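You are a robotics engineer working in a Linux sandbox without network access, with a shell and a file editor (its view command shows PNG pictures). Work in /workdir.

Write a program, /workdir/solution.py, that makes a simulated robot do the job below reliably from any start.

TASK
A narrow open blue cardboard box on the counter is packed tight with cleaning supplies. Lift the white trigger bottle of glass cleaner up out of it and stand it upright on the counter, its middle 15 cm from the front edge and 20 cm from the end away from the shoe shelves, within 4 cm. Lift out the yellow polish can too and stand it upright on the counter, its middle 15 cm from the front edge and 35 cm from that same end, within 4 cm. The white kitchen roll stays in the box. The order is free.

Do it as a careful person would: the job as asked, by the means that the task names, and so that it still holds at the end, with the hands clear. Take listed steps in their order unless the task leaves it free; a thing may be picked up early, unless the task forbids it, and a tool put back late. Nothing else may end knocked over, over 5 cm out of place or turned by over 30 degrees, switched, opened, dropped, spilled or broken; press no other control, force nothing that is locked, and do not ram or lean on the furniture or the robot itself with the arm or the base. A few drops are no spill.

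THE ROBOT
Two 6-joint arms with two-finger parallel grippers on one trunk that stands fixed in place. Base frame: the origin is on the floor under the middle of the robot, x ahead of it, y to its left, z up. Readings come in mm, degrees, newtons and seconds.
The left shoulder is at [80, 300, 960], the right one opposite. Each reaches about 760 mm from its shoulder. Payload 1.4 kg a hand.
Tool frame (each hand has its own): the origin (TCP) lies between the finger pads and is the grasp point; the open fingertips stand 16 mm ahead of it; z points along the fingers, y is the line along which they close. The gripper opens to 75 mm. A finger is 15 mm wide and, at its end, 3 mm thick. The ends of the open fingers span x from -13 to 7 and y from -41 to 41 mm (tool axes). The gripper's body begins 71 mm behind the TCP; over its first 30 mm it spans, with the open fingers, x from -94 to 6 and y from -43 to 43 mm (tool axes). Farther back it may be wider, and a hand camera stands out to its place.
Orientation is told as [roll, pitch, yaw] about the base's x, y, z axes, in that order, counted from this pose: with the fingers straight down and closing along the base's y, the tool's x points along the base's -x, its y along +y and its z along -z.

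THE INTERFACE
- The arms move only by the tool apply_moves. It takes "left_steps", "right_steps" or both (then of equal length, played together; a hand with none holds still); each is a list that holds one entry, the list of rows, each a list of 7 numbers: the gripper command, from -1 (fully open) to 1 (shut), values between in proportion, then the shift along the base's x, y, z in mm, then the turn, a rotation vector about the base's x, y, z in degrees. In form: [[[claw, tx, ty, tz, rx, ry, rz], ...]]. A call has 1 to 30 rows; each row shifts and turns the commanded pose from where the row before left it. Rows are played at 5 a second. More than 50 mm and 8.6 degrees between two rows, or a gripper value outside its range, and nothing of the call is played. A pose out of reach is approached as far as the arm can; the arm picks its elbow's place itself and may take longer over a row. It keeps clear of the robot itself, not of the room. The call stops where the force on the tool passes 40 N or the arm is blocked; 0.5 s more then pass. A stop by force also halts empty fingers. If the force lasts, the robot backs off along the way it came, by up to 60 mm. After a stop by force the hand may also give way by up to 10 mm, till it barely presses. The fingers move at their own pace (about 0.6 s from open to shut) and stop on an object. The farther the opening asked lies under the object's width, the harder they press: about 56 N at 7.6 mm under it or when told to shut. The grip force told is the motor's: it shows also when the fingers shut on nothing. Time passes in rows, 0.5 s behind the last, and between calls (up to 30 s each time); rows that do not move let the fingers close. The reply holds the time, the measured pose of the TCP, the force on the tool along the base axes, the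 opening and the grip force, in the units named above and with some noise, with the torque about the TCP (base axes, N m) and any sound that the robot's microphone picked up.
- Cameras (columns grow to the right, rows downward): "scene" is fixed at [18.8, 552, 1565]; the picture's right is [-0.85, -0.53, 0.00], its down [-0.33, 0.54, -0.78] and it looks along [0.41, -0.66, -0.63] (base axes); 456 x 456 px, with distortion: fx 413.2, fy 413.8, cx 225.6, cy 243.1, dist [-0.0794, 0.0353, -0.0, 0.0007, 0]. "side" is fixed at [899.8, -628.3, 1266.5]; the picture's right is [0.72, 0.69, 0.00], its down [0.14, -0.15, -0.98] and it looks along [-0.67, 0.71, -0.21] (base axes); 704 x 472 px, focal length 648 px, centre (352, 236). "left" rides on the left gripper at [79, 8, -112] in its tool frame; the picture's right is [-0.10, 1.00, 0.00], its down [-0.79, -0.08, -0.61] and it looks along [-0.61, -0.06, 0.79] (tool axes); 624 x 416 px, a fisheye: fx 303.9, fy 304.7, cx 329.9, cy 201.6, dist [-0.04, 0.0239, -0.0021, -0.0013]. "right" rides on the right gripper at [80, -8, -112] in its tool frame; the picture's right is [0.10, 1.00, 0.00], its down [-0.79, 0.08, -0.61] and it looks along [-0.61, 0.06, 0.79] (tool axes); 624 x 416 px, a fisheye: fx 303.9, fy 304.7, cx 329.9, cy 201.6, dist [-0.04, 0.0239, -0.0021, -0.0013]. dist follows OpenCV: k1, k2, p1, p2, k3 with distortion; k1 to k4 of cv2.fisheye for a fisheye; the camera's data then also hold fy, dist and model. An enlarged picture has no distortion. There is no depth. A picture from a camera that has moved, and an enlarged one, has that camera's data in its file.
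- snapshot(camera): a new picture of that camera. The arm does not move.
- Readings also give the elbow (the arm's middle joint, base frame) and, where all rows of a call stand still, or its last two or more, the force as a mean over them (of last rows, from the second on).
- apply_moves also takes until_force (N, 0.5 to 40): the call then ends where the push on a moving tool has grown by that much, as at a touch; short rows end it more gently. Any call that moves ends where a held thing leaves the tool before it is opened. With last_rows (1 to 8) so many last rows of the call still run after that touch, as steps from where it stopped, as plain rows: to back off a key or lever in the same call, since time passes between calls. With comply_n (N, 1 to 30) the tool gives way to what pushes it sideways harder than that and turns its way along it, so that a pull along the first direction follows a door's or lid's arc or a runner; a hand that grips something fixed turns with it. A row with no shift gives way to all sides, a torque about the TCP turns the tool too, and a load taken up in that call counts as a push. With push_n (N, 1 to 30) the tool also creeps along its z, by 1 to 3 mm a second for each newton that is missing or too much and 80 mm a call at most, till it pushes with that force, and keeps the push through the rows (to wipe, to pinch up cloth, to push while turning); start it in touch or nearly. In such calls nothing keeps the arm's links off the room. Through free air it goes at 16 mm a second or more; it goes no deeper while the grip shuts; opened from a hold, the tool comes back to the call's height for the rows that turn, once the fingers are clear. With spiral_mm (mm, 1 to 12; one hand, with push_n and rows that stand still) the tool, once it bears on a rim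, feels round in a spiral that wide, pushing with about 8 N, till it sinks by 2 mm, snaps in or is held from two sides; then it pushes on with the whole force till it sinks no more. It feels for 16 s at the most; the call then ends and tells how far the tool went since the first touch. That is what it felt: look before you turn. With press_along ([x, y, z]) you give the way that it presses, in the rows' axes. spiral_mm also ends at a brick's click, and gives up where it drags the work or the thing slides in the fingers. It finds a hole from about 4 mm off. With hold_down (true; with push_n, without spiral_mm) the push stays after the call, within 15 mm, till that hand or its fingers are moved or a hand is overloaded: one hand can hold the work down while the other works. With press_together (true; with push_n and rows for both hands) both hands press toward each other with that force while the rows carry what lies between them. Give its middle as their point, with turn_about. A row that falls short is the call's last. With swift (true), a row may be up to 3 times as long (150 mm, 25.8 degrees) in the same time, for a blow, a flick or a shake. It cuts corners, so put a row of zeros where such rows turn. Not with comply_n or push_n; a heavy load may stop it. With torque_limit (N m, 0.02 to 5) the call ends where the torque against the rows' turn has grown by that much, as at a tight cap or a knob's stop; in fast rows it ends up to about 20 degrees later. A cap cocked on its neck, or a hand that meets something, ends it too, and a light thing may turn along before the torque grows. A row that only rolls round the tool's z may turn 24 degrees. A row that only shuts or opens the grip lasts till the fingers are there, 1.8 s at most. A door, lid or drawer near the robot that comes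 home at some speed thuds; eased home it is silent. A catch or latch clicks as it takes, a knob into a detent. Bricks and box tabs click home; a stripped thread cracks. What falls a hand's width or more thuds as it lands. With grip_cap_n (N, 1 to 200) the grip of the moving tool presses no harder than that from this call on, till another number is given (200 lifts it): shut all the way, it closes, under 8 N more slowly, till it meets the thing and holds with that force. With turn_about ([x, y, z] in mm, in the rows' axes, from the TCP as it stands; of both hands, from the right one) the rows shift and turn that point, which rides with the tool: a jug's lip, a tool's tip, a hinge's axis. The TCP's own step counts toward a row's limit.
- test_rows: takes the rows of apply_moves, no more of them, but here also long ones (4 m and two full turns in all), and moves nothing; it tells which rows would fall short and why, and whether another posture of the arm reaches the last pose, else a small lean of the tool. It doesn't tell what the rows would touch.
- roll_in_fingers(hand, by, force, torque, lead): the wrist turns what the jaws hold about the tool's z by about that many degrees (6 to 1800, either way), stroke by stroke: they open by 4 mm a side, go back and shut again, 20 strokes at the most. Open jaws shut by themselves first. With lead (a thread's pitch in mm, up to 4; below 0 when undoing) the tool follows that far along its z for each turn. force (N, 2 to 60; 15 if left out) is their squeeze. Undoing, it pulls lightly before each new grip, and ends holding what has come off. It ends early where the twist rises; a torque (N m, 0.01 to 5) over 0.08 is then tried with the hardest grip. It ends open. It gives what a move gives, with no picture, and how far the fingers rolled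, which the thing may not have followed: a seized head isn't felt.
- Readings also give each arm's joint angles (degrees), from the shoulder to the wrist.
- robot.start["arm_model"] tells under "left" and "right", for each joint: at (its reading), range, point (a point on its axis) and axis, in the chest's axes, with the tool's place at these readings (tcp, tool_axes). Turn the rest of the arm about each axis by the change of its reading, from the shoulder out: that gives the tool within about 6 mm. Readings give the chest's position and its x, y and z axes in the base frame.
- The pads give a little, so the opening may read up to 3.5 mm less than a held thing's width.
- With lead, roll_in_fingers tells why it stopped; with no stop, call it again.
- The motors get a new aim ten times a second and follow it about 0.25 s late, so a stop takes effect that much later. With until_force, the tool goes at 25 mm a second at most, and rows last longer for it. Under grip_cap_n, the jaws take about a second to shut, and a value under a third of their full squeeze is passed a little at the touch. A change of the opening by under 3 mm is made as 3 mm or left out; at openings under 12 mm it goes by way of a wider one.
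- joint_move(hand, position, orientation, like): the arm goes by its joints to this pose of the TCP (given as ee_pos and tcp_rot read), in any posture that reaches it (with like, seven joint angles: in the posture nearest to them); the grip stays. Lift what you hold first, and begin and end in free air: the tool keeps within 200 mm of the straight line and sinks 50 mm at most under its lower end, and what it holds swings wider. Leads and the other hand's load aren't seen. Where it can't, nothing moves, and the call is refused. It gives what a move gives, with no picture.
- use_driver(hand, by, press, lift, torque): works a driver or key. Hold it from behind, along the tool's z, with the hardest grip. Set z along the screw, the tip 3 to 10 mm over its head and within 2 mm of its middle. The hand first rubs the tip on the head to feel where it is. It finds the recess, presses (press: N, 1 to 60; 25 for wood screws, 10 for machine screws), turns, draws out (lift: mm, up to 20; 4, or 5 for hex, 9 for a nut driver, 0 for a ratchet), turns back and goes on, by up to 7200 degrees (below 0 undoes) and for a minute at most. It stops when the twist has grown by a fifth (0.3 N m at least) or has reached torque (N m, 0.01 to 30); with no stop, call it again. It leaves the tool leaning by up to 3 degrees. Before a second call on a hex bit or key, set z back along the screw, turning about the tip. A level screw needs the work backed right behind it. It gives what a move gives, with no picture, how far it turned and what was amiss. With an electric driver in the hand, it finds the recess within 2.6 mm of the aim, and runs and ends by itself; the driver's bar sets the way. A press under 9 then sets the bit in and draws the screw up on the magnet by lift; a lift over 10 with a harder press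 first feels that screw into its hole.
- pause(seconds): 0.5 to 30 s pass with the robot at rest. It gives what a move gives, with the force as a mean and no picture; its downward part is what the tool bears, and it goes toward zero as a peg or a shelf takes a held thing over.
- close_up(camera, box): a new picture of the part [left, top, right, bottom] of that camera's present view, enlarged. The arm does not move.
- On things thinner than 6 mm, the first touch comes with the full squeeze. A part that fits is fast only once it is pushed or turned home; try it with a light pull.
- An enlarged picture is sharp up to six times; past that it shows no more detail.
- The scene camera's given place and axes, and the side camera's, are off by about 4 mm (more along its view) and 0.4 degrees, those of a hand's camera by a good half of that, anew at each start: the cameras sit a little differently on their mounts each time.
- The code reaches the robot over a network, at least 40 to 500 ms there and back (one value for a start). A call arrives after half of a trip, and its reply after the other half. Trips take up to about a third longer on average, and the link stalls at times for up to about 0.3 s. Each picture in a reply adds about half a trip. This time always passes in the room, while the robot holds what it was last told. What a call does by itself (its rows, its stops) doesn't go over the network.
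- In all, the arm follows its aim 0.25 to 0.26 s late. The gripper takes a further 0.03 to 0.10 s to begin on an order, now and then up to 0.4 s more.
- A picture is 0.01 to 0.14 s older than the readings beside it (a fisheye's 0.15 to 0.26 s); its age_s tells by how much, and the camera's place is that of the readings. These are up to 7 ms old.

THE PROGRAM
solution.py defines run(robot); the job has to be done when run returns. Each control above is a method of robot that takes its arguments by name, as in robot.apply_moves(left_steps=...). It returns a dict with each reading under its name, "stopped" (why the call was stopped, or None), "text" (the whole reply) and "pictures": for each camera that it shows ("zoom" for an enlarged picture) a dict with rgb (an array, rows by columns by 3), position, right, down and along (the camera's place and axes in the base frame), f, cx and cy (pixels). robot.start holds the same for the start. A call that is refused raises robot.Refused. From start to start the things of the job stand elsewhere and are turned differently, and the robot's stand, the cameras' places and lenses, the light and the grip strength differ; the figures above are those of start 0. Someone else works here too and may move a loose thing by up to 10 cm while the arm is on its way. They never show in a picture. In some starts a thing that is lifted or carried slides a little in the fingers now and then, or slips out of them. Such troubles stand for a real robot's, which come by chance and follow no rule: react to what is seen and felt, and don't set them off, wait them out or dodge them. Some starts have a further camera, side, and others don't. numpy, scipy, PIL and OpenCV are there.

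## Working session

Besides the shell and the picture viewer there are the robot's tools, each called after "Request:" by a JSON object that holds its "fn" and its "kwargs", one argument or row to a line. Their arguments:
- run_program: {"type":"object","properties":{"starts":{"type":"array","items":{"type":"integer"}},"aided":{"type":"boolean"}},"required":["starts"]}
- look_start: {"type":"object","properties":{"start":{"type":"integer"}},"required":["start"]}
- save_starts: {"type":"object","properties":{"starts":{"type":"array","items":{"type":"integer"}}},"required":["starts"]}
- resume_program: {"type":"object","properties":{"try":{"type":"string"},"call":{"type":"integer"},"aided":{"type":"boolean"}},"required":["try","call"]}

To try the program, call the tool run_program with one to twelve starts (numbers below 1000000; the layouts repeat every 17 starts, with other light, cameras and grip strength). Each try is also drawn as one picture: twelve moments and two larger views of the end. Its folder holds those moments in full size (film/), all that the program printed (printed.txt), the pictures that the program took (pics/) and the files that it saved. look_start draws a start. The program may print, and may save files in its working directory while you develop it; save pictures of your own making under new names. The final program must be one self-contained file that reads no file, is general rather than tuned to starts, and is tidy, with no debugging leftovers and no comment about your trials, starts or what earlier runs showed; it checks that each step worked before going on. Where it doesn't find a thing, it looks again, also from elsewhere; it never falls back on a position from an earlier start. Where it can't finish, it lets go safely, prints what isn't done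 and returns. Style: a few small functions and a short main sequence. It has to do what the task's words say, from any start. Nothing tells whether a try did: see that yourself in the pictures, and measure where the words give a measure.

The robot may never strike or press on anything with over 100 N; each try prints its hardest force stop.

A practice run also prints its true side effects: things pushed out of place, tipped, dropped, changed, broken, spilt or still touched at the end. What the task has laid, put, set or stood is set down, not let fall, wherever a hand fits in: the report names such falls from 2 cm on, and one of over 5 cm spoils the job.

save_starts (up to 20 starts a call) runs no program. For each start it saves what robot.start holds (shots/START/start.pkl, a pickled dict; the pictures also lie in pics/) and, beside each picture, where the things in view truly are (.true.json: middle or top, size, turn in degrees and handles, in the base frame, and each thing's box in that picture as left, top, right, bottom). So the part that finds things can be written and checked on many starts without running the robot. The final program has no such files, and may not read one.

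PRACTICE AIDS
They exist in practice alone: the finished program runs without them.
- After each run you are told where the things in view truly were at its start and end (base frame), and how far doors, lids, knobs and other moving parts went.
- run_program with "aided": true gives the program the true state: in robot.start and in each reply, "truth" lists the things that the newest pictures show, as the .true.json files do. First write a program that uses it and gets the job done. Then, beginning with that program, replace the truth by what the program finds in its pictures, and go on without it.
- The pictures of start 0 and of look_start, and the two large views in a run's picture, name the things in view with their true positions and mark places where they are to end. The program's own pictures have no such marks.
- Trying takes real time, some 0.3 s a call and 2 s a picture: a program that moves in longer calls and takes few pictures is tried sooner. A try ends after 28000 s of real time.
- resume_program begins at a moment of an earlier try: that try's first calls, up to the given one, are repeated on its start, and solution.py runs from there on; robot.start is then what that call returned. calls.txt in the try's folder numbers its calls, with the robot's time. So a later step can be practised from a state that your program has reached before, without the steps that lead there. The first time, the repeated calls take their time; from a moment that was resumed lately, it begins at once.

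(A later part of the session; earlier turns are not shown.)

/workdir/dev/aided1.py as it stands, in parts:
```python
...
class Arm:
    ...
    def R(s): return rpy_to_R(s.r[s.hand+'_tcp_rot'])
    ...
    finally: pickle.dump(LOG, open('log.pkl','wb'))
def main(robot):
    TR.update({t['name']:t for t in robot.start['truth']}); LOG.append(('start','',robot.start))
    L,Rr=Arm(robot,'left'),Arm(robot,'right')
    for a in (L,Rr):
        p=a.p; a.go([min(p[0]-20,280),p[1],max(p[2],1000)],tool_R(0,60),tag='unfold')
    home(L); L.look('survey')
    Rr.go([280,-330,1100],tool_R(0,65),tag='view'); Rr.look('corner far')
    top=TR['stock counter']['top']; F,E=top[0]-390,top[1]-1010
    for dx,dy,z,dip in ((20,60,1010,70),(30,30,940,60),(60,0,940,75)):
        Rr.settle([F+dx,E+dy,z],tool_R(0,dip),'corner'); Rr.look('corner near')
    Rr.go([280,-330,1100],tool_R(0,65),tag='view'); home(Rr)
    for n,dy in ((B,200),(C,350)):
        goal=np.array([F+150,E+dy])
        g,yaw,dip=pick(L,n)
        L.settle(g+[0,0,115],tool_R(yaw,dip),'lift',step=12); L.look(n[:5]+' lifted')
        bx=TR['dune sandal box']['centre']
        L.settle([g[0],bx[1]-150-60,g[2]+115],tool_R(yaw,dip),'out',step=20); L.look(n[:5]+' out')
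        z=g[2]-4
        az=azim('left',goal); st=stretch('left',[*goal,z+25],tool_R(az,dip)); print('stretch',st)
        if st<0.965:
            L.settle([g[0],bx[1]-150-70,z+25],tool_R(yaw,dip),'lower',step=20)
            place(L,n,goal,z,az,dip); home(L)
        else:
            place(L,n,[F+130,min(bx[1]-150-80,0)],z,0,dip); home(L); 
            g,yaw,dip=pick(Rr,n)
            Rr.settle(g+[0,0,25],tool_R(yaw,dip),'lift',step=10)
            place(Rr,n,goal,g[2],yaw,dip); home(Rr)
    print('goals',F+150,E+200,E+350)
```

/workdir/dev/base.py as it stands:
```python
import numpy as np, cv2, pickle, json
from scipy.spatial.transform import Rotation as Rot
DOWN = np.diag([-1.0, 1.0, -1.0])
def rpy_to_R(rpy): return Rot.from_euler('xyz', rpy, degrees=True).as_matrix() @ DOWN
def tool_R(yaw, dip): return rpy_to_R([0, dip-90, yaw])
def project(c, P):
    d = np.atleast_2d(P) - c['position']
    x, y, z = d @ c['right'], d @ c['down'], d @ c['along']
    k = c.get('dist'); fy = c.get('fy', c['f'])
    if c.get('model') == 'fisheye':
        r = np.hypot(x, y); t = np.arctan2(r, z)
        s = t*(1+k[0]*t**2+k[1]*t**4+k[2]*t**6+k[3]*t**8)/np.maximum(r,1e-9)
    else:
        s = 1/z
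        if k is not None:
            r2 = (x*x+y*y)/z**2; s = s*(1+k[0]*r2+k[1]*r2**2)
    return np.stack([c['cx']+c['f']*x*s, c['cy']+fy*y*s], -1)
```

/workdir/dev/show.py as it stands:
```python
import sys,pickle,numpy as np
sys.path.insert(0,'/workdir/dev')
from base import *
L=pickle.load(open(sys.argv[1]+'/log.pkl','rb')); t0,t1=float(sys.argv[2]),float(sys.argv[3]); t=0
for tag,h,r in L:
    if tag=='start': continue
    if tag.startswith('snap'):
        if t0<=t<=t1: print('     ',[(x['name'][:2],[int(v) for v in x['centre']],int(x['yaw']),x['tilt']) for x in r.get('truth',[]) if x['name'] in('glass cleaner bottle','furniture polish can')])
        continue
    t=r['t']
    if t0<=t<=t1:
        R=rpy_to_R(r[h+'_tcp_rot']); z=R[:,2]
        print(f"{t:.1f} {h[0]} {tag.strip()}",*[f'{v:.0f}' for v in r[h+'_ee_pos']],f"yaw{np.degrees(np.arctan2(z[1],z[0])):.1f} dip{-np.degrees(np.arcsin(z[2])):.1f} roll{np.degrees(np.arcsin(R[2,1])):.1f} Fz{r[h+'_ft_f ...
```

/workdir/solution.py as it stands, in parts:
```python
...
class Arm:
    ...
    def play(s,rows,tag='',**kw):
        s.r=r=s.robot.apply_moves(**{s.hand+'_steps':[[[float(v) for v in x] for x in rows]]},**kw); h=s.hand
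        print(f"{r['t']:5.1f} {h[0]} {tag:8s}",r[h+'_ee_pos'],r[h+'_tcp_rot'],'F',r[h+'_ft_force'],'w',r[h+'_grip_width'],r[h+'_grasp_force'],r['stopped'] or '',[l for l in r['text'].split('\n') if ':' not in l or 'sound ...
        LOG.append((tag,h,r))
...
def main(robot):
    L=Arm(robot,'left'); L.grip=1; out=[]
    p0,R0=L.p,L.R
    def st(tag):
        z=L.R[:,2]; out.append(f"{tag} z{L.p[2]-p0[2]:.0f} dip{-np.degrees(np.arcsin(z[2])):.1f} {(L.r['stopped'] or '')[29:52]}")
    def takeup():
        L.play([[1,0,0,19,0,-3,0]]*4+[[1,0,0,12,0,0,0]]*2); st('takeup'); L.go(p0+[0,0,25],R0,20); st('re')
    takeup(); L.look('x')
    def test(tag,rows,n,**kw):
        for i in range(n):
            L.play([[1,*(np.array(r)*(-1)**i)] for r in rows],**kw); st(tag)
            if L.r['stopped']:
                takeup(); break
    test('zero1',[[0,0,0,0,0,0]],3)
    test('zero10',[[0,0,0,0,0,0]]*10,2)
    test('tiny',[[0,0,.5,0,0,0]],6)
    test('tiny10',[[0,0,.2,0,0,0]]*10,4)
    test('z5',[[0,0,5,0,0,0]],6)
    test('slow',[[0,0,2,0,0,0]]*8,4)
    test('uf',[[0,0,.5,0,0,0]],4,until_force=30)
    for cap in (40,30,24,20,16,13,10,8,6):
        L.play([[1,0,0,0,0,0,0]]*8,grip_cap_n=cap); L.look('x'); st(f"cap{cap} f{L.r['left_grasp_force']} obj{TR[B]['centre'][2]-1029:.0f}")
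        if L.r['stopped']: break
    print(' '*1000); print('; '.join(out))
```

Request:
{"fn": "resume_program", "kwargs": {
  "try": "009_start1",
  "call": 14,
  "aided": true
}}

```text
start 1: the program ran to its end; ended at 104 s after 50 calls; force stops 0; side effects: none; picture: runs/011_start1/film.png
truly, at the start (base frame, mm): glass cleaner bottle middle [497.0, 142.0, 1029.0], turned 0.0 degrees; stock counter top [760.0, 510.0, 890.0], turned -90.0 degrees; furniture polish can middle [493.0, 39.0, 991.0], turned 120.0 degrees; kitchen roll middle [500.0, 241.0, 1009.0], turned -90.0 degrees; dune sandal box middle [500.0, 157.0, 937.0], turned 0.0 degrees; glass cleaner bottle trigger middle [461.0, 142.0, 1119.0], turned to -0.0 degrees (shut 0.0, open 20.0); top care unit drawer middle [601.0, -170.0, 761.0], slid to 0.0 (shut 0.0, open 465.0); lid middle [493.0, 39.0, 1084.0], turned 120.0 degrees; shoe gauge middle [695.0, 230.0, 910.0], turned -90.0 degrees; dust cloth middle [705.0, -395.0, 893.0], its own corners [[639.0, -341.0, 891.0], [638.0, -346.0, 893.0], [641.0, -346.0, 894.0], [645.0, -341.0, 896.0]], 27% lying open; right stock cupboard door middle [409.0, 328.0, 479.0], turned to 0.0 degrees (shut 0.0, open 108.0); second care unit drawer middle [601.0, -170.0, 610.0], slid to 0.0 (shut 0.0, open 465.0); new hold card middle [725.0, -210.0, 890.0], turned -86.0 degrees; crepe suede brush middle [700.0, -105.0, 905.0], turned -6.0 degrees
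truly, at the end (base frame, mm): glass cleaner bottle middle [498.0, 146.0, 1029.0], turned 3.0 degrees; furniture polish can middle [493.0, 39.0, 991.0], turned 120.0 degrees; kitchen roll middle [500.0, 243.0, 1009.0], turned -90.0 degrees; glass cleaner bottle trigger middle [462.0, 144.0, 1119.0], turned to -0.0 degrees (shut 0.0, open 20.0); lid middle [493.0, 39.0, 1084.0], turned 120.0 degrees; dune sandal box middle [500.0, 157.0, 937.0], turned 0.0 degrees; top care unit drawer middle [601.0, -170.0, 761.0], slid to 0.0 (shut 0.0, open 465.0); gauge slider middle [715.0, 72.0, 915.0], slid to -0.0 (shut 0.0, open 100.0); dust cloth middle [705.0, -395.0, 893.0], its own corners [[639.0, -341.0, 891.0], [638.0, -346.0, 893.0], [641.0, -346.0, 894.0], [645.0, -341.0, 896.0]], 27% lying open; shoe gauge middle [695.0, 230.0, 910.0], turned -90.0 degrees; second care unit drawer middle [601.0, -170.0, 610.0], slid to 0.0 (shut 0.0, open 465.0); foam applicator middle [700.0, -15.0, 903.0]; new hold card middle [725.0, -210.0, 890.0], turned -86.0 degrees; crepe suede brush middle [700.0, -105.0, 905.0], turned -6.0 degrees
truly, parts that move: glass cleaner bottle trigger turns from 0 (shut) to 20 (open) degrees: -0 at the start, -0 to -0 on the way, -0 at the end; top care unit drawer slides from 0 (shut) to 465 (open) mm: 0 at the start, 0 to 0 on the way, 0 at the end; right stock cupboard door turns from 0 (shut) to 108 (open) degrees: 0 at the start, 0 to 0 on the way, 0 at the end; second care unit drawer slides from 0 (shut) to 465 (open) mm: 0 at the start, 0 to 0 on the way, 0 at the end; gauge slider slides from 0 (shut) to 100 (open) mm: -0 at the start, -0 to -0 on the way, -0 at the end; scanner trigger slides from 0 (shut) to 5 (open) mm: -0 at the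 start, -0 to -0 on the way, -0 at the end
1.9, -1.4, -6.9] w 24.2 10.5  
      look x [('glass cle', [498.0, 145.0, 1051.0], 3.0, 2), ('furniture', [493.0, 39.0, 991.0], 120.0, 0)]
100.4 l          [504.0, 142.6, 1173.1] [41.6, -86.0, -40.0] F [1.0, -0.3, -7.5] w 24.2 10.4  
      look x [('glass cle', [498.0, 145.0, 1051.0], 3.0, 2), ('furniture', [493.0, 39.0, 991.0], 120.0, 0)]
103.4 l          [501.4, 143.9, 1238.1] [-152.8, -80.9, 154.8] F [-1.4, 1.4, -1.4] w 11.3 0.1 stopped in row 6 (left hand): the held thing left the tool; the commanded pose is now the measured one 
      look x [('glass cle', [498.0, 146.0, 1029.0], 3.0, 0), ('furniture', [493.0, 39.0, 991.0], 120.0, 0)]
                                                                                                                                                                                                                                                                                                                                                                                                                                                                                                                                                                                                                                                                                                                                                                                                                                                                                                                                                                                                                                        
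takeup z25 dip2.4 ; re z24 dip2.6 ; zero1 z24 dip2.6 ; zero1 z24 dip2.6 ; zero1 z24 dip2.6 ; zero10 z24 dip2.6 ; zero10 z24 dip2.6 ; tiny z24 dip2.6 ; tiny z24 dip2.6 ; tiny z24 dip2.6 ; tiny z25 dip2.6 ; tiny z25 dip2.6 ; tiny z25 dip2.6 ; tiny10 z25 dip2.6 ; tiny10 z25 dip2.6 ; tiny10 z24 dip2.7 ; tiny10 z25 dip2.7 ; z5 z24 dip2.9 ; z5 z24 dip2.9 ; z5 z24 dip3.0 ; z5 z24 dip2.9 ; z5 z25 dip3.0 ; z5 z26 dip2.9 ; slow z40 dip2.5 ; slow z27 dip2.9 ; slow z39 dip2.6 ; slow z26 dip2.9 ; uf z26 dip2.9 ; uf z26 dip2.9 ; uf z26 dip2.9 ; uf z26 dip2.9 ; cap40 f51.5 obj23 z26 dip2.9 ; cap30 f31.4 obj23 z26 dip3.0 ; cap24 f26.2 obj23 z25 dip3.0 ; cap20 f21.0 obj23 z25 dip3.0 ; cap16 f15.3 obj23 z25 dip3.0 ; cap13 f15.6 obj22 z25 dip3.0 ; cap10 f10.5 obj22 z25 dip3.0 ; cap8 f10.4 obj22 z25 dip3.0 ; cap6 f0.1 obj0 z90 dip-8.1  the held thing left th
```

```bash
cd /workdir; t=$(python3 dev/show.py runs/009_start5 0 25 | grep jaws | cut -d' ' -f1); grep " $t s" runs/009_start5/calls.txt; python3 - <<'E'
s=open('solution.py').read()
a=s.index("    for cap in"); b=s.index("    print(' '*1000)")
s=s[:a]+s[b:]
s=s.replace("L.play([[1,0,0,19,0,-3,0]]*4+[[1,0,0,12,0,0,0]]*2)","L.play([[1,0,0,21,0,-3.2,0]]*4+[[1,0,0,12,0,0,0]]*2)")
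s=s.replace("""            if L.r['stopped']:
                takeup(); break""","""            if L.r['stopped']:
                takeup()""").replace("' '*1000","' '*600")
s=s.replace("    test('uf'","    test('y10',[[0,0,10,0,0,0]],6)\n    test('uf'")
open('solution.py','w').write(s)
E
```

```text
15 16.3 s apply_moves
```

Request:
{"fn": "resume_program", "kwargs": {
  "try": "009_start5",
  "call": 15,
  "aided": true
}}

```text
start 5: the program ran to its end; ended at 70 s after 40 calls; force stops 0; side effects: glass spray is still touched; picture: runs/012_start5/film.png
truly, at the start (base frame, mm): glass cleaner bottle middle [498.0, 320.0, 1029.0], turned 0.0 degrees; stock counter top [760.0, 560.0, 890.0], turned -90.0 degrees; furniture polish can middle [517.0, 223.0, 991.0], turned -84.0 degrees; kitchen roll middle [500.0, 419.0, 1009.0], turned -90.0 degrees; dune sandal box middle [500.0, 335.0, 937.0], turned 0.0 degrees; glass cleaner bottle trigger middle [461.0, 320.0, 1119.0], turned to -0.0 degrees (shut 0.0, open 20.0); lid middle [517.0, 223.0, 1084.0], turned -84.0 degrees; top care unit drawer middle [601.0, -120.0, 761.0], slid to 0.0 (shut 0.0, open 465.0); shoe gauge middle [695.0, 280.0, 910.0], turned -90.0 degrees; dust cloth middle [705.0, -345.0, 893.0], its own corners [[639.0, -291.0, 891.0], [638.0, -296.0, 893.0], [641.0, -296.0, 894.0], [645.0, -291.0, 896.0]], 27% lying open; right stock cupboard door middle [409.0, 378.0, 479.0], turned to 0.0 degrees (shut 0.0, open 108.0); new hold card middle [725.0, -160.0, 890.0], turned -86.0 degrees; second care unit drawer middle [601.0, -120.0, 610.0], slid to 0.0 (shut 0.0, open 465.0); gauge slider middle [715.0, 122.0, 915.0], slid to -0.0 (shut 0.0, open 100.0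)
truly, at the end (base frame, mm): glass cleaner bottle middle [494.0, 320.0, 1031.0], turned 2.0 degrees; stock counter top [760.0, 560.0, 890.0], turned -90.0 degrees; furniture polish can middle [513.0, 223.0, 991.0], turned -83.0 degrees; kitchen roll middle [497.0, 419.0, 1009.0], turned -90.0 degrees; glass cleaner bottle trigger middle [463.0, 319.0, 1123.0], turned to -0.0 degrees (shut 0.0, open 20.0); lid middle [513.0, 223.0, 1084.0], turned -83.0 degrees; dune sandal box middle [496.0, 335.0, 937.0], turned 0.0 degrees; shoe gauge middle [695.0, 280.0, 910.0], turned -90.0 degrees; top care unit drawer middle [601.0, -120.0, 761.0], slid to 0.0 (shut 0.0, open 465.0); gauge slider middle [715.0, 122.0, 915.0], slid to -0.0 (shut 0.0, open 100.0); dust cloth middle [705.0, -345.0, 893.0], its own corners [[639.0, -291.0, 891.0], [638.0, -296.0, 893.0], [641.0, -296.0, 894.0], [645.0, -291.0, 896.0]], 27% lying open; foam applicator middle [700.0, 35.0, 903.0]; print key middle [879.0, 398.0, 966.0], slid to -0.0 (shut 0.0, open 3.0); printer power switch middle [890.0, 310.0, 966.0], turned to 12.0 degrees (shut -12.0, open 12.0); expired hold card middle [795.0, 500.0, 890.0], turned -93.0 degrees; scanner trigger middle [880.0, 180.0, 990.0], slid to -0.0 (shut 0.0, open 5.0)
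truly, parts that move: glass cleaner bottle trigger turns from 0 (shut) to 20 (open) degrees: -0 at the start, -0 to -0 on the way, -0 at the end; top care unit drawer slides from 0 (shut) to 465 (open) mm: 0 at the start, 0 to 0 on the way, 0 at the end; right stock cupboard door turns from 0 (shut) to 108 (open) degrees: 0 at the start, 0 to 0 on the way, 0 at the end; second care unit drawer slides from 0 (shut) to 465 (open) mm: 0 at the start, 0 to 0 on the way, 0 at the end; gauge slider slides from 0 (shut) to 100 (open) mm: -0 at the start, -0 to -0 on the way, -0 at the end; print key slides from 0 (shut) to 3 (open) mm: -0 at the start, -0 to -0 on the way, -0 at the end; printer power switch turns from -12 (shut) to 12 (open) degrees: 12 at the start, 12 to 12 on the way, 12 at the end; scanner trigger slides from 0 (shut) to 5 (open) mm: -0 at the start, -0 to -0 on the way, -0 at the end
       [504.4, 320.8, 1150.7] [-5.1, -81.5, 5.0] F [0.4, 0.2, 3.8] w 24.1 53.9  
 58.9 l          [506.4, 321.3, 1151.7] [-5.0, -80.6, 5.0] F [-1.9, -0.4, -7.4] w 24.1 55.1  
 61.1 l          [503.6, 321.3, 1150.7] [-5.1, -81.5, 5.0] F [-0.2, -0.1, 2.6] w 23.7 53.9  
 62.0 l          [504.9, 320.9, 1151.1] [-5.1, -81.1, 5.0] F [-3.4, -0.5, -6.3] w 23.7 54.0  
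 62.9 l          [504.4, 321.4, 1150.8] [-5.1, -81.4, 5.0] F [1.2, -0.4, 3.6] w 23.7 54.1  
 63.7 l          [504.8, 321.4, 1151.2] [-5.2, -81.2, 5.1] F [-2.8, -0.8, -5.3] w 23.7 54.5  
 64.6 l          [504.0, 321.2, 1150.7] [-5.2, -81.5, 5.0] F [0.7, 0.7, 4.8] w 23.7 54.2  
 65.5 l          [505.0, 320.5, 1151.2] [-5.2, -81.2, 5.0] F [-3.6, -0.2, -8.0] w 23.7 54.1  
 66.3 l          [504.7, 321.2, 1150.8] [-5.2, -81.4, 5.0] F [1.2, -0.4, 4.3] w 23.7 54.5  
 67.2 l          [504.7, 321.4, 1150.7] [-5.2, -81.4, 5.1] F [0.8, -0.8, 2.6] w 23.7 54.3  
 68.0 l          [504.3, 319.9, 1150.8] [-5.2, -81.5, 5.0] F [-0.2, 0.6, 3.0] w 23.7 54.2  
 68.9 l          [504.4, 319.9, 1150.7] [-5.2, -81.5, 5.0] F [0.6, 0.0, 2.3] w 23.7 54.4  
 69.8 l          [504.4, 319.9, 1150.8] [-5.2, -81.5, 4.9] F [0.3, -0.2, 2.6] w 23.7 54.6  
                                                                                                                                                                                                                                                                                                                                                                                                                                                                                                                                                                                                                        
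takeup z25 dip4.3 ; re z28 dip3.4 ; zero1 z28 dip3.4 ; zero1 z28 dip3.4 ; zero1 z28 dip3.4 ; zero10 z28 dip3.4 ; zero10 z27 dip3.4 ; tiny z27 dip3.5 ; tiny z27 dip3.5 ; tiny z3 dip8.3  the arm was blocked; t; takeup z48 dip6.2 ; re z2 dip8.0  the arm was blocked; t; tiny z2 dip7.9 ; tiny z2 dip7.9 ; tiny z2 dip7.9 ; tiny10 z2 dip7.9 ; tiny10 z2 dip7.9 ; tiny10 z2 dip7.9 ; tiny10 z2 dip7.9 ; z5 z2 dip8.0 ; z5 z2 dip7.9 ; z5 z2 dip8.0 ; z5 z2 dip7.9 ; z5 z2 dip8.0 ; z5 z2 dip7.9 ; slow z3 dip9.4 ; slow z2 dip8.5 ; slow z4 dip9.4 ; slow z2 dip8.5 ; y10 z3 dip8.9 ; y10 z3 dip8.6 ; y10 z3 dip8.8 ; y10 z2 dip8.5 ; y10 z3 dip8.8 ; y10 z3 dip8.6 ; uf z2 dip8.6 ; uf z3 dip8.5 ; uf z2 dip8.5 ; uf z3 dip8.5
```

```bash
cd /workdir; grep -H "blocked" runs/0{06,09,12}*/printed.txt | grep "stopped in" | sed 's/\[.*stopped/ stopped/; s/; the comm.*//' ; cat > dev/kin.py <<'E'
import numpy as np
def ik(hand,p,R):
    s={'left':1,'right':-1}[hand]
    w=np.asarray(p,float)-44*R[:,0]-166.3*R[:,2]-[60,300*s,960]
    az=np.arctan2(w[1],w[0]); out=np.array([np.cos(az),np.sin(az),0]); lat=np.array([-out[1],out[0],0])
    z=R[:,2]; el=np.arctan2(z[2],z@out)
    v=np.array([w@out-20,w[2]])-74*np.array([np.cos(el),np.sin(el)]); d=min(np.linalg.norm(v),516.2)
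    a=np.arccos((264**2+d*d-252.3**2)/(2*264*d)); b=np.arccos((252.3**2+d*d-264**2)/(2*252.3*d)); e=np.arctan2(v[1],v[0])
    D=np.degrees
    return np.array([-s*D(az),90-D(e+a),D(a+b)+13.8,D(e-b-el)-14.2,90+s*D(np.arcsin(z@lat))])
E
cat > /tmp/a.py <<'E'
import sys,pickle; sys.path.insert(0,'/workdir/dev')
from base import *; from kin import *
np.set_printoptions(precision=1,suppress=True)
def run(name,t0,t1,step,first=None):
    L=[(t,r) for t,h,r in pickle.load(open(f'runs/{name}/log.pkl','rb')) if t[:4] not in('snap','star')]
    if first: L=[x for x in [(t,r) for t,h,r in pickle.load(open(f'runs/{first}/log.pkl','rb')) if t=='jaws']][:1]+L
    L=[x for x in L if t0<=x[1]['t']<=t1]
    r=L[0][1]; p0=np.array(r['left_ee_pos']); R0=rpy_to_R(r['left_tcp_rot']); cp,cR=p0.copy(),R0.copy(); print(name,ik('left',p0,R0),r['left_joint angles'])
    for (t,r),(t2,r2) in zip(L,L[1:]):
        p=np.array(r['left_ee_pos']); R=rpy_to_R(r['left_tcp_rot'])
        tg=np.array([p0[0],p0[1],min(p[2]+step,p0[2]+120)]); cp=cp+tg-p; cR=R0@R.T@cR
        q=ik('left',r2['left_ee_pos'],rpy_to_R(r2['left_tcp_rot'])); q0=ik('left',p,R)
        if np.linalg.norm(cp-r2['left_ee_pos'])>55: print('  ',t2,'lag',round(np.linalg.norm(cp-r2['left_ee_pos'])),'qlag',ik('left',cp,cR)-q,'dq',q-q0,'BLOCK' if r2['stopped'] else '')
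run('008_start12',32,48.5,10,'006_start12'); run('009_start29',16.8,25,12); run('009_start9',15.7,24,12); run('009_start5',16.2,39.2,12)
E
python3 /tmp/a.py
```

```text
runs/006_start12/printed.txt:119.5 l   fix     stopped in row 3 (left hand): the arm was blocked
runs/006_start12/printed.txt:123.6 l   fix     stopped in row 3 (left hand): the arm was blocked
runs/009_start29/printed.txt: 24.8 l up84      stopped in row 2 (left hand): the arm was blocked
runs/009_start5/printed.txt: 39.1 l up206     stopped in row 1 (left hand): the arm was blocked
runs/009_start9/printed.txt: 23.6 l up84      stopped in row 2 (left hand): the arm was blocked
runs/012_start5/printed.txt: 30.3 l           stopped in row 1 (left hand): the arm was blocked
runs/012_start5/printed.txt: 33.7 l           stopped in row 2 (left hand): the arm was blocked
008_start12 [  6.4   7.6 100.6 -16.   96.2] [6.4, 7.6, 0.0, 100.4, -15.4, 96.1, 0.6]
   up60 lag 57 qlag [ 0.1 -2.  -1.8 -5.6  0.4] dq [ 0.   0.  -0.1  0.   0. ] 
   up70 lag 66 qlag [-0.  -2.2 -2.2 -6.6  0.2] dq [ 0.   0.  -0.  -0.1  0.1] 
   up80 lag 76 qlag [ 0.  -2.3 -2.6 -7.6  0.5] dq [-0.2  0.  -0.1  0.1 -0.5] 
   up90 lag 85 qlag [ 0.1 -2.4 -2.9 -8.9  0.7] dq [ 0.  -0.  -0.3  0.4  0. ] 
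   up100 lag 95 qlag [  0.   -2.6  -3.3 -10.    0.4] dq [ 0.2  0.1 -0.2 -0.   0.7] 
   up110 lag 101 qlag [  0.   -2.7  -3.5 -10.8   0.2] dq [-0.1 -0.  -0.4 -0.1 -0.1] 
   up120 lag 101 qlag [ -0.   -2.9  -3.3 -10.9  -0.1] dq [ 0.1  0.  -1.3  0.1  0.1] 
   up130 lag 101 qlag [ -0.1  -3.2  -3.3 -10.1  -0.4] dq [ 0.1 -0.  -1.9  1.4 -0. ] 
   up140 lag 104 qlag [-0.1 -3.4 -3.8 -9.5  0. ] dq [-0.2 -0.1 -2.   2.7 -0.6] 
009_start29 [  6.4   7.4 100.6 -15.3  96.1] [6.4, 7.5, 0.0, 100.5, -14.9, 96.1, 0.5]
   up60 lag 57 qlag [-0.4 -1.6 -1.9 -6.4 -0.2] dq [-0.1 -0.   0.  -0.1 -0.2] 
   up72 lag 69 qlag [-0.4 -1.9 -2.1 -8.   0. ] dq [-0.1  0.  -0.2  0.1 -0.1] 
   up84 lag 83 qlag [-0.4 -2.2 -2.6 -9.7  0.2] dq [0.1 0.1 0.  0.2 0.1] BLOCK
009_start9 [ 27.8 -21.9 126.5 -12.  117.8] [27.8, -21.9, 0.0, 126.5, -11.7, 117.7, 1.4]
   up60 lag 56 qlag [-0.1 -2.5 -2.3 -5.1 -0.2] dq [ 0.1  0.   0.1 -0.4  0.1] 
   up72 lag 67 qlag [-0.  -2.8 -2.8 -6.4 -0.3] dq [-0.   0.  -0.4  0.5 -0. ] 
   up84 lag 83 qlag [ 0.1 -3.  -3.6 -8.7  0. ] dq [-0.1 -0.1  0.   1.1 -0.3] BLOCK
009_start5 [ -4.  -15.  121.5 -14.3  86.1] [-4.0, -15.0, 0.0, 121.5, -13.9, 86.1, -0.2]
   up60 lag 56 qlag [-0.1 -1.2 -2.2 -6.8  0. ] dq [ 0.   0.  -0.3  0.5 -0.1] 
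   up72 lag 68 qlag [-0.4 -1.2 -2.8 -8.4 -0.1] dq [ 0.3  0.   0.  -0.2  0.3] 
   up84 lag 80 qlag [ -0.6  -1.4  -3.1 -10.1  -0.7] dq [-0.1  0.2 -0.3  0.1  0.4] 
   up96 lag 88 qlag [ -0.2  -1.8  -3.2 -11.   -0.1] dq [-0.6  0.4 -0.5 -0.8 -1.2] 
   up108 lag 93 qlag [ -0.   -2.4  -3.5 -10.7  -0.1] dq [ 0.2  0.  -0.7 -0.1  0.5] 
   up120 lag 98 qlag [ -0.1  -2.9  -3.9 -10.1  -0.1] dq [ 0.2 -0.1 -1.4  1.1  0.2] 
   up132 lag 95 qlag [ -0.2  -3.2  -3.1 -10.3  -0.4] dq [ 0.1 -0.  -3.1  2.7  0.1] 
   up144 lag 93 qlag [ -0.1  -3.2  -3.  -10.1  -0.4] dq [-0.2 -0.  -3.1  3.  -0.2] 
   up156 lag 92 qlag [-0.1 -2.7 -3.6 -9.5 -0.2] dq [ 0.1  0.  -2.9  2.7 -0.1] 
   up168 lag 84 qlag [ -0.3  -1.7  -3.5 -10.   -0.4] dq [ 0.2  0.  -4.3  4.1  0.2] 
   up180 lag 84 qlag [-0.4 -1.7 -3.5 -9.9 -0.4] dq [-0.1  2.3 -5.2  3.6 -0.1] 
   up192 lag 83 qlag [ -0.3  -1.8  -3.3 -10.1  -0.2] dq [-0.2  1.  -3.9  3.  -0.2] 
   up202 lag 84 qlag [ -0.1  -1.8  -3.5 -10.    0.1] dq [-0.1  1.  -3.2  2.3 -0. ] 
   up204 lag 86 qlag [  0.2  -2.   -3.5 -10.    0.4] dq [ 0.   0.  -0.1  0.2 -0.1] 
   up205 lag 87 qlag [ -0.1  -2.1  -3.5 -10.1  -0.4] dq [ 0.5 -0.   0.  -0.   1. ] 
   up206 lag 87 qlag [ -0.4  -2.2  -3.2 -10.3  -0.5] dq [-0.  -0.  -0.2  0.2 -0.5] 
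   up206 lag 120 qlag [ -0.4  -3.2  -3.5 -16.1  -0.4] dq [-0.2  0.9  0.6  5.6 -0.1] BLOCK
```

```bash
cd /workdir; python3 - <<'E'
s=open('dev/aided1.py').read()
s=s[:s.index('def main(robot):')]+'''
def main(robot):
    L=Arm(robot,'left'); L.grip=1; out=[]
    p0,R0=L.p,L.R
    Z=[0,0,0,0,0,0]
    def st(tag):
        z=L.R[:,2]; out.append(f"{tag} z{L.p[2]-p0[2]:.0f} d{-np.degrees(np.arcsin(z[2])):.1f} {(L.r['stopped'] or '')[11:52]}")
    L.play([[1,0,0,21,0,-3.4,0]]*4+[[1,0,0,12,0,0,0]]*2); st('takeup')
    def test(tag,rows,n,**kw):
        for i in range(n):
            L.play([[1,*(np.array(r)*(-1)**i)] for r in rows],**kw)
            if L.r['stopped']:
                st(f'{tag}#{i}'); L.play([[1,0,0,21,0,-3.4,0]]*4); st('again'); return
        st(tag+' ok')
    T=[0,0,.5,0,0,0]
    test('tiny+z',[T,Z],10)
    test('tiny+zzz',[T,Z,Z,Z],8)
    test('tiny10+z',[[0,0,.2,0,0,0]]*10+[Z],4)
    test('uf',[T],8,until_force=30)
    test('swift',[T],8,swift=True)
    test('z15',[[0,0,15,0,0,0]],10)
    test('tiny10',[[0,0,.2,0,0,0]]*10,4)
    test('tiny',[T],8)
    print(' '*1200); print('; '.join(out))
'''
open('solution.py','w').write(s)
E
```

```text
(no output)
```

Request:
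{"fn": "resume_program", "kwargs": {
  "try": "009_start5",
  "call": 15,
  "aided": true
}}

```text
start 5: the program ran to its end; ended at 87 s after 54 calls; force stops 0; side effects: glass spray is still touched; picture: runs/013_start5/film.png
truly, at the start (base frame, mm): glass cleaner bottle middle [498.0, 320.0, 1029.0], turned 0.0 degrees; stock counter top [760.0, 560.0, 890.0], turned -90.0 degrees; furniture polish can middle [517.0, 223.0, 991.0], turned -84.0 degrees; kitchen roll middle [500.0, 419.0, 1009.0], turned -90.0 degrees; dune sandal box middle [500.0, 335.0, 937.0], turned 0.0 degrees; glass cleaner bottle trigger middle [461.0, 320.0, 1119.0], turned to -0.0 degrees (shut 0.0, open 20.0); lid middle [517.0, 223.0, 1084.0], turned -84.0 degrees; top care unit drawer middle [601.0, -120.0, 761.0], slid to 0.0 (shut 0.0, open 465.0); shoe gauge middle [695.0, 280.0, 910.0], turned -90.0 degrees; dust cloth middle [705.0, -345.0, 893.0], its own corners [[639.0, -291.0, 891.0], [638.0, -296.0, 893.0], [641.0, -296.0, 894.0], [645.0, -291.0, 896.0]], 27% lying open; right stock cupboard door middle [409.0, 378.0, 479.0], turned to 0.0 degrees (shut 0.0, open 108.0); new hold card middle [725.0, -160.0, 890.0], turned -86.0 degrees; second care unit drawer middle [601.0, -120.0, 610.0], slid to 0.0 (shut 0.0, open 465.0); gauge slider middle [715.0, 122.0, 915.0], slid to -0.0 (shut 0.0, open 100.0)
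truly, at the end (base frame, mm): glass cleaner bottle middle [503.0, 319.0, 1047.0], turned 3.0 degrees; stock counter top [760.0, 560.0, 890.0], turned -90.0 degrees; furniture polish can middle [514.0, 223.0, 991.0], turned -83.0 degrees; kitchen roll middle [496.0, 419.0, 1009.0], turned -90.0 degrees; glass cleaner bottle trigger middle [469.0, 319.0, 1138.0], turned to -0.0 degrees (shut 0.0, open 20.0); lid middle [514.0, 223.0, 1084.0], turned -83.0 degrees; dune sandal box middle [496.0, 335.0, 937.0], turned 0.0 degrees; shoe gauge middle [695.0, 280.0, 910.0], turned -90.0 degrees; top care unit drawer middle [601.0, -120.0, 761.0], slid to 0.0 (shut 0.0, open 465.0); gauge slider middle [715.0, 122.0, 915.0], slid to -0.0 (shut 0.0, open 100.0); dust cloth middle [705.0, -345.0, 893.0], its own corners [[639.0, -291.0, 891.0], [638.0, -296.0, 893.0], [641.0, -296.0, 894.0], [645.0, -291.0, 896.0]], 27% lying open; print key middle [879.0, 398.0, 966.0], slid to -0.0 (shut 0.0, open 3.0); printer power switch middle [890.0, 310.0, 966.0], turned to 12.0 degrees (shut -12.0, open 12.0); foam applicator middle [700.0, 35.0, 903.0]; scanner trigger middle [880.0, 180.0, 990.0], slid to -0.0 (shut 0.0, open 5.0); expired hold card middle [795.0, 500.0, 890.0], turned -93.0 degrees
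truly, parts that move: glass cleaner bottle trigger turns from 0 (shut) to 20 (open) degrees: -0 at the start, -0 to -0 on the way, -0 at the end; top care unit drawer slides from 0 (shut) to 465 (open) mm: 0 at the start, 0 to 0 on the way, 0 at the end; right stock cupboard door turns from 0 (shut) to 108 (open) degrees: 0 at the start, 0 to 0 on the way, 0 at the end; second care unit drawer slides from 0 (shut) to 465 (open) mm: 0 at the start, 0 to 0 on the way, 0 at the end; gauge slider slides from 0 (shut) to 100 (open) mm: -0 at the start, -0 to -0 on the way, -0 at the end; print key slides from 0 (shut) to 3 (open) mm: -0 at the start, -0 to -0 on the way, -0 at the end; printer power switch turns from -12 (shut) to 12 (open) degrees: 12 at the start, 12 to 12 on the way, 12 at the end; scanner trigger slides from 0 (shut) to 5 (open) mm: -0 at the start, -0 to -0 on the way, -0 at the end
23.7 54.8  
 74.7 l          [508.4, 319.9, 1169.5] [-11.8, -82.8, 12.1] F [-0.7, -0.6, -8.8] w 23.7 54.3  
 77.4 l          [508.3, 320.3, 1169.8] [-11.9, -82.9, 12.2] F [-2.5, -0.8, -10.6] w 23.7 54.3  
 80.0 l          [508.6, 320.7, 1170.0] [-11.9, -82.9, 12.2] F [-2.9, -0.3, -9.2] w 23.7 54.2  
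 80.9 l          [508.5, 320.5, 1170.0] [-11.9, -82.9, 12.2] F [-1.2, 0.7, -8.8] w 23.7 53.6  
 81.8 l          [508.5, 320.5, 1170.1] [-11.9, -82.9, 12.2] F [-1.5, -0.2, -8.5] w 23.7 54.5  
 82.6 l          [508.5, 320.4, 1170.1] [-11.9, -82.9, 12.2] F [-0.6, 0.8, -8.2] w 23.7 54.4  
 83.5 l          [508.5, 320.4, 1170.2] [-11.9, -82.9, 12.2] F [-0.5, 1.0, -9.1] w 23.7 54.4  
 84.4 l          [508.5, 320.4, 1170.2] [-12.0, -82.9, 12.2] F [-0.1, -0.1, -9.1] w 23.7 54.3  
 85.2 l          [508.6, 319.8, 1170.3] [-11.9, -82.9, 12.2] F [-1.5, 0.5, -9.5] w 23.7 54.3  
 86.1 l          [508.6, 319.7, 1170.4] [-11.9, -82.9, 12.1] F [-2.7, 0.4, -10.5] w 23.7 54.6  
 87.0 l          [508.6, 320.2, 1170.4] [-12.0, -82.9, 12.2] F [-1.3, 1.0, -9.6] w 23.7 54.4  
                                                                                                                                                                                                                                                                                                                                                                                                                                                                                                                                                                                                                                                                                                                                                                                                                                                                                                                                                                                                                                                                                                                                                                                                                                                
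takeup z25 d3.6 ; tiny+z ok z24 d4.1 ; tiny+zzz ok z24 d4.1 ; tiny10+z ok z25 d4.1 ; uf ok z25 d4.0 ; swift ok z26 d4.0 ; z15#1 z4 d9.3 row 1 (left hand): the arm was blocked; t; again z21 d7.0 ; tiny10 ok z22 d6.9 ; tiny ok z22 d6.9
```

```bash
cd /workdir; ls; ls dev runs; cat dev/base.py; cat dev/kin.py
```

```text
dev
my
pics
runs
shots
solution.py
start0
dev:
aided1.py
base.py
kin.py
mont.py
show.py

runs:
002_start12
004_start3
005_start3
006_start12
007_start12
008_start12
009_start1
009_start29
009_start5
009_start9
010_start29
011_start1
012_start5
013_start5
import numpy as np, cv2, pickle, json
from scipy.spatial.transform import Rotation as Rot
DOWN = np.diag([-1.0, 1.0, -1.0])
def rpy_to_R(rpy): return Rot.from_euler('xyz', rpy, degrees=True).as_matrix() @ DOWN
def tool_R(yaw, dip): return rpy_to_R([0, dip-90, yaw])
def project(c, P):
    d = np.atleast_2d(P) - c['position']
    x, y, z = d @ c['right'], d @ c['down'], d @ c['along']
    k = c.get('dist'); fy = c.get('fy', c['f'])
    if c.get('model') == 'fisheye':
        r = np.hypot(x, y); t = np.arctan2(r, z)
        s = t*(1+k[0]*t**2+k[1]*t**4+k[2]*t**6+k[3]*t**8)/np.maximum(r,1e-9)
    else:
        s = 1/z
        if k is not None:
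            r2 = (x*x+y*y)/z**2; s = s*(1+k[0]*r2+k[1]*r2**2)
    return np.stack([c['cx']+c['f']*x*s, c['cy']+fy*y*s], -1)
import numpy as np
def ik(hand,p,R):
    s={'left':1,'right':-1}[hand]
    w=np.asarray(p,float)-44*R[:,0]-166.3*R[:,2]-[60,300*s,960]
    az=np.arctan2(w[1],w[0]); out=np.array([np.cos(az),np.sin(az),0]); lat=np.array([-out[1],out[0],0])
    z=R[:,2]; el=np.arctan2(z[2],z@out)
    v=np.array([w@out-20,w[2]])-74*np.array([np.cos(el),np.sin(el)]); d=min(np.linalg.norm(v),516.2)
    a=np.arccos((264**2+d*d-252.3**2)/(2*264*d)); b=np.arccos((252.3**2+d*d-264**2)/(2*252.3*d)); e=np.arctan2(v[1],v[0])
    D=np.degrees
    return np.array([-s*D(az),90-D(e+a),D(a+b)+13.8,D(e-b-el)-14.2,90+s*D(np.arcsin(z@lat))])
```

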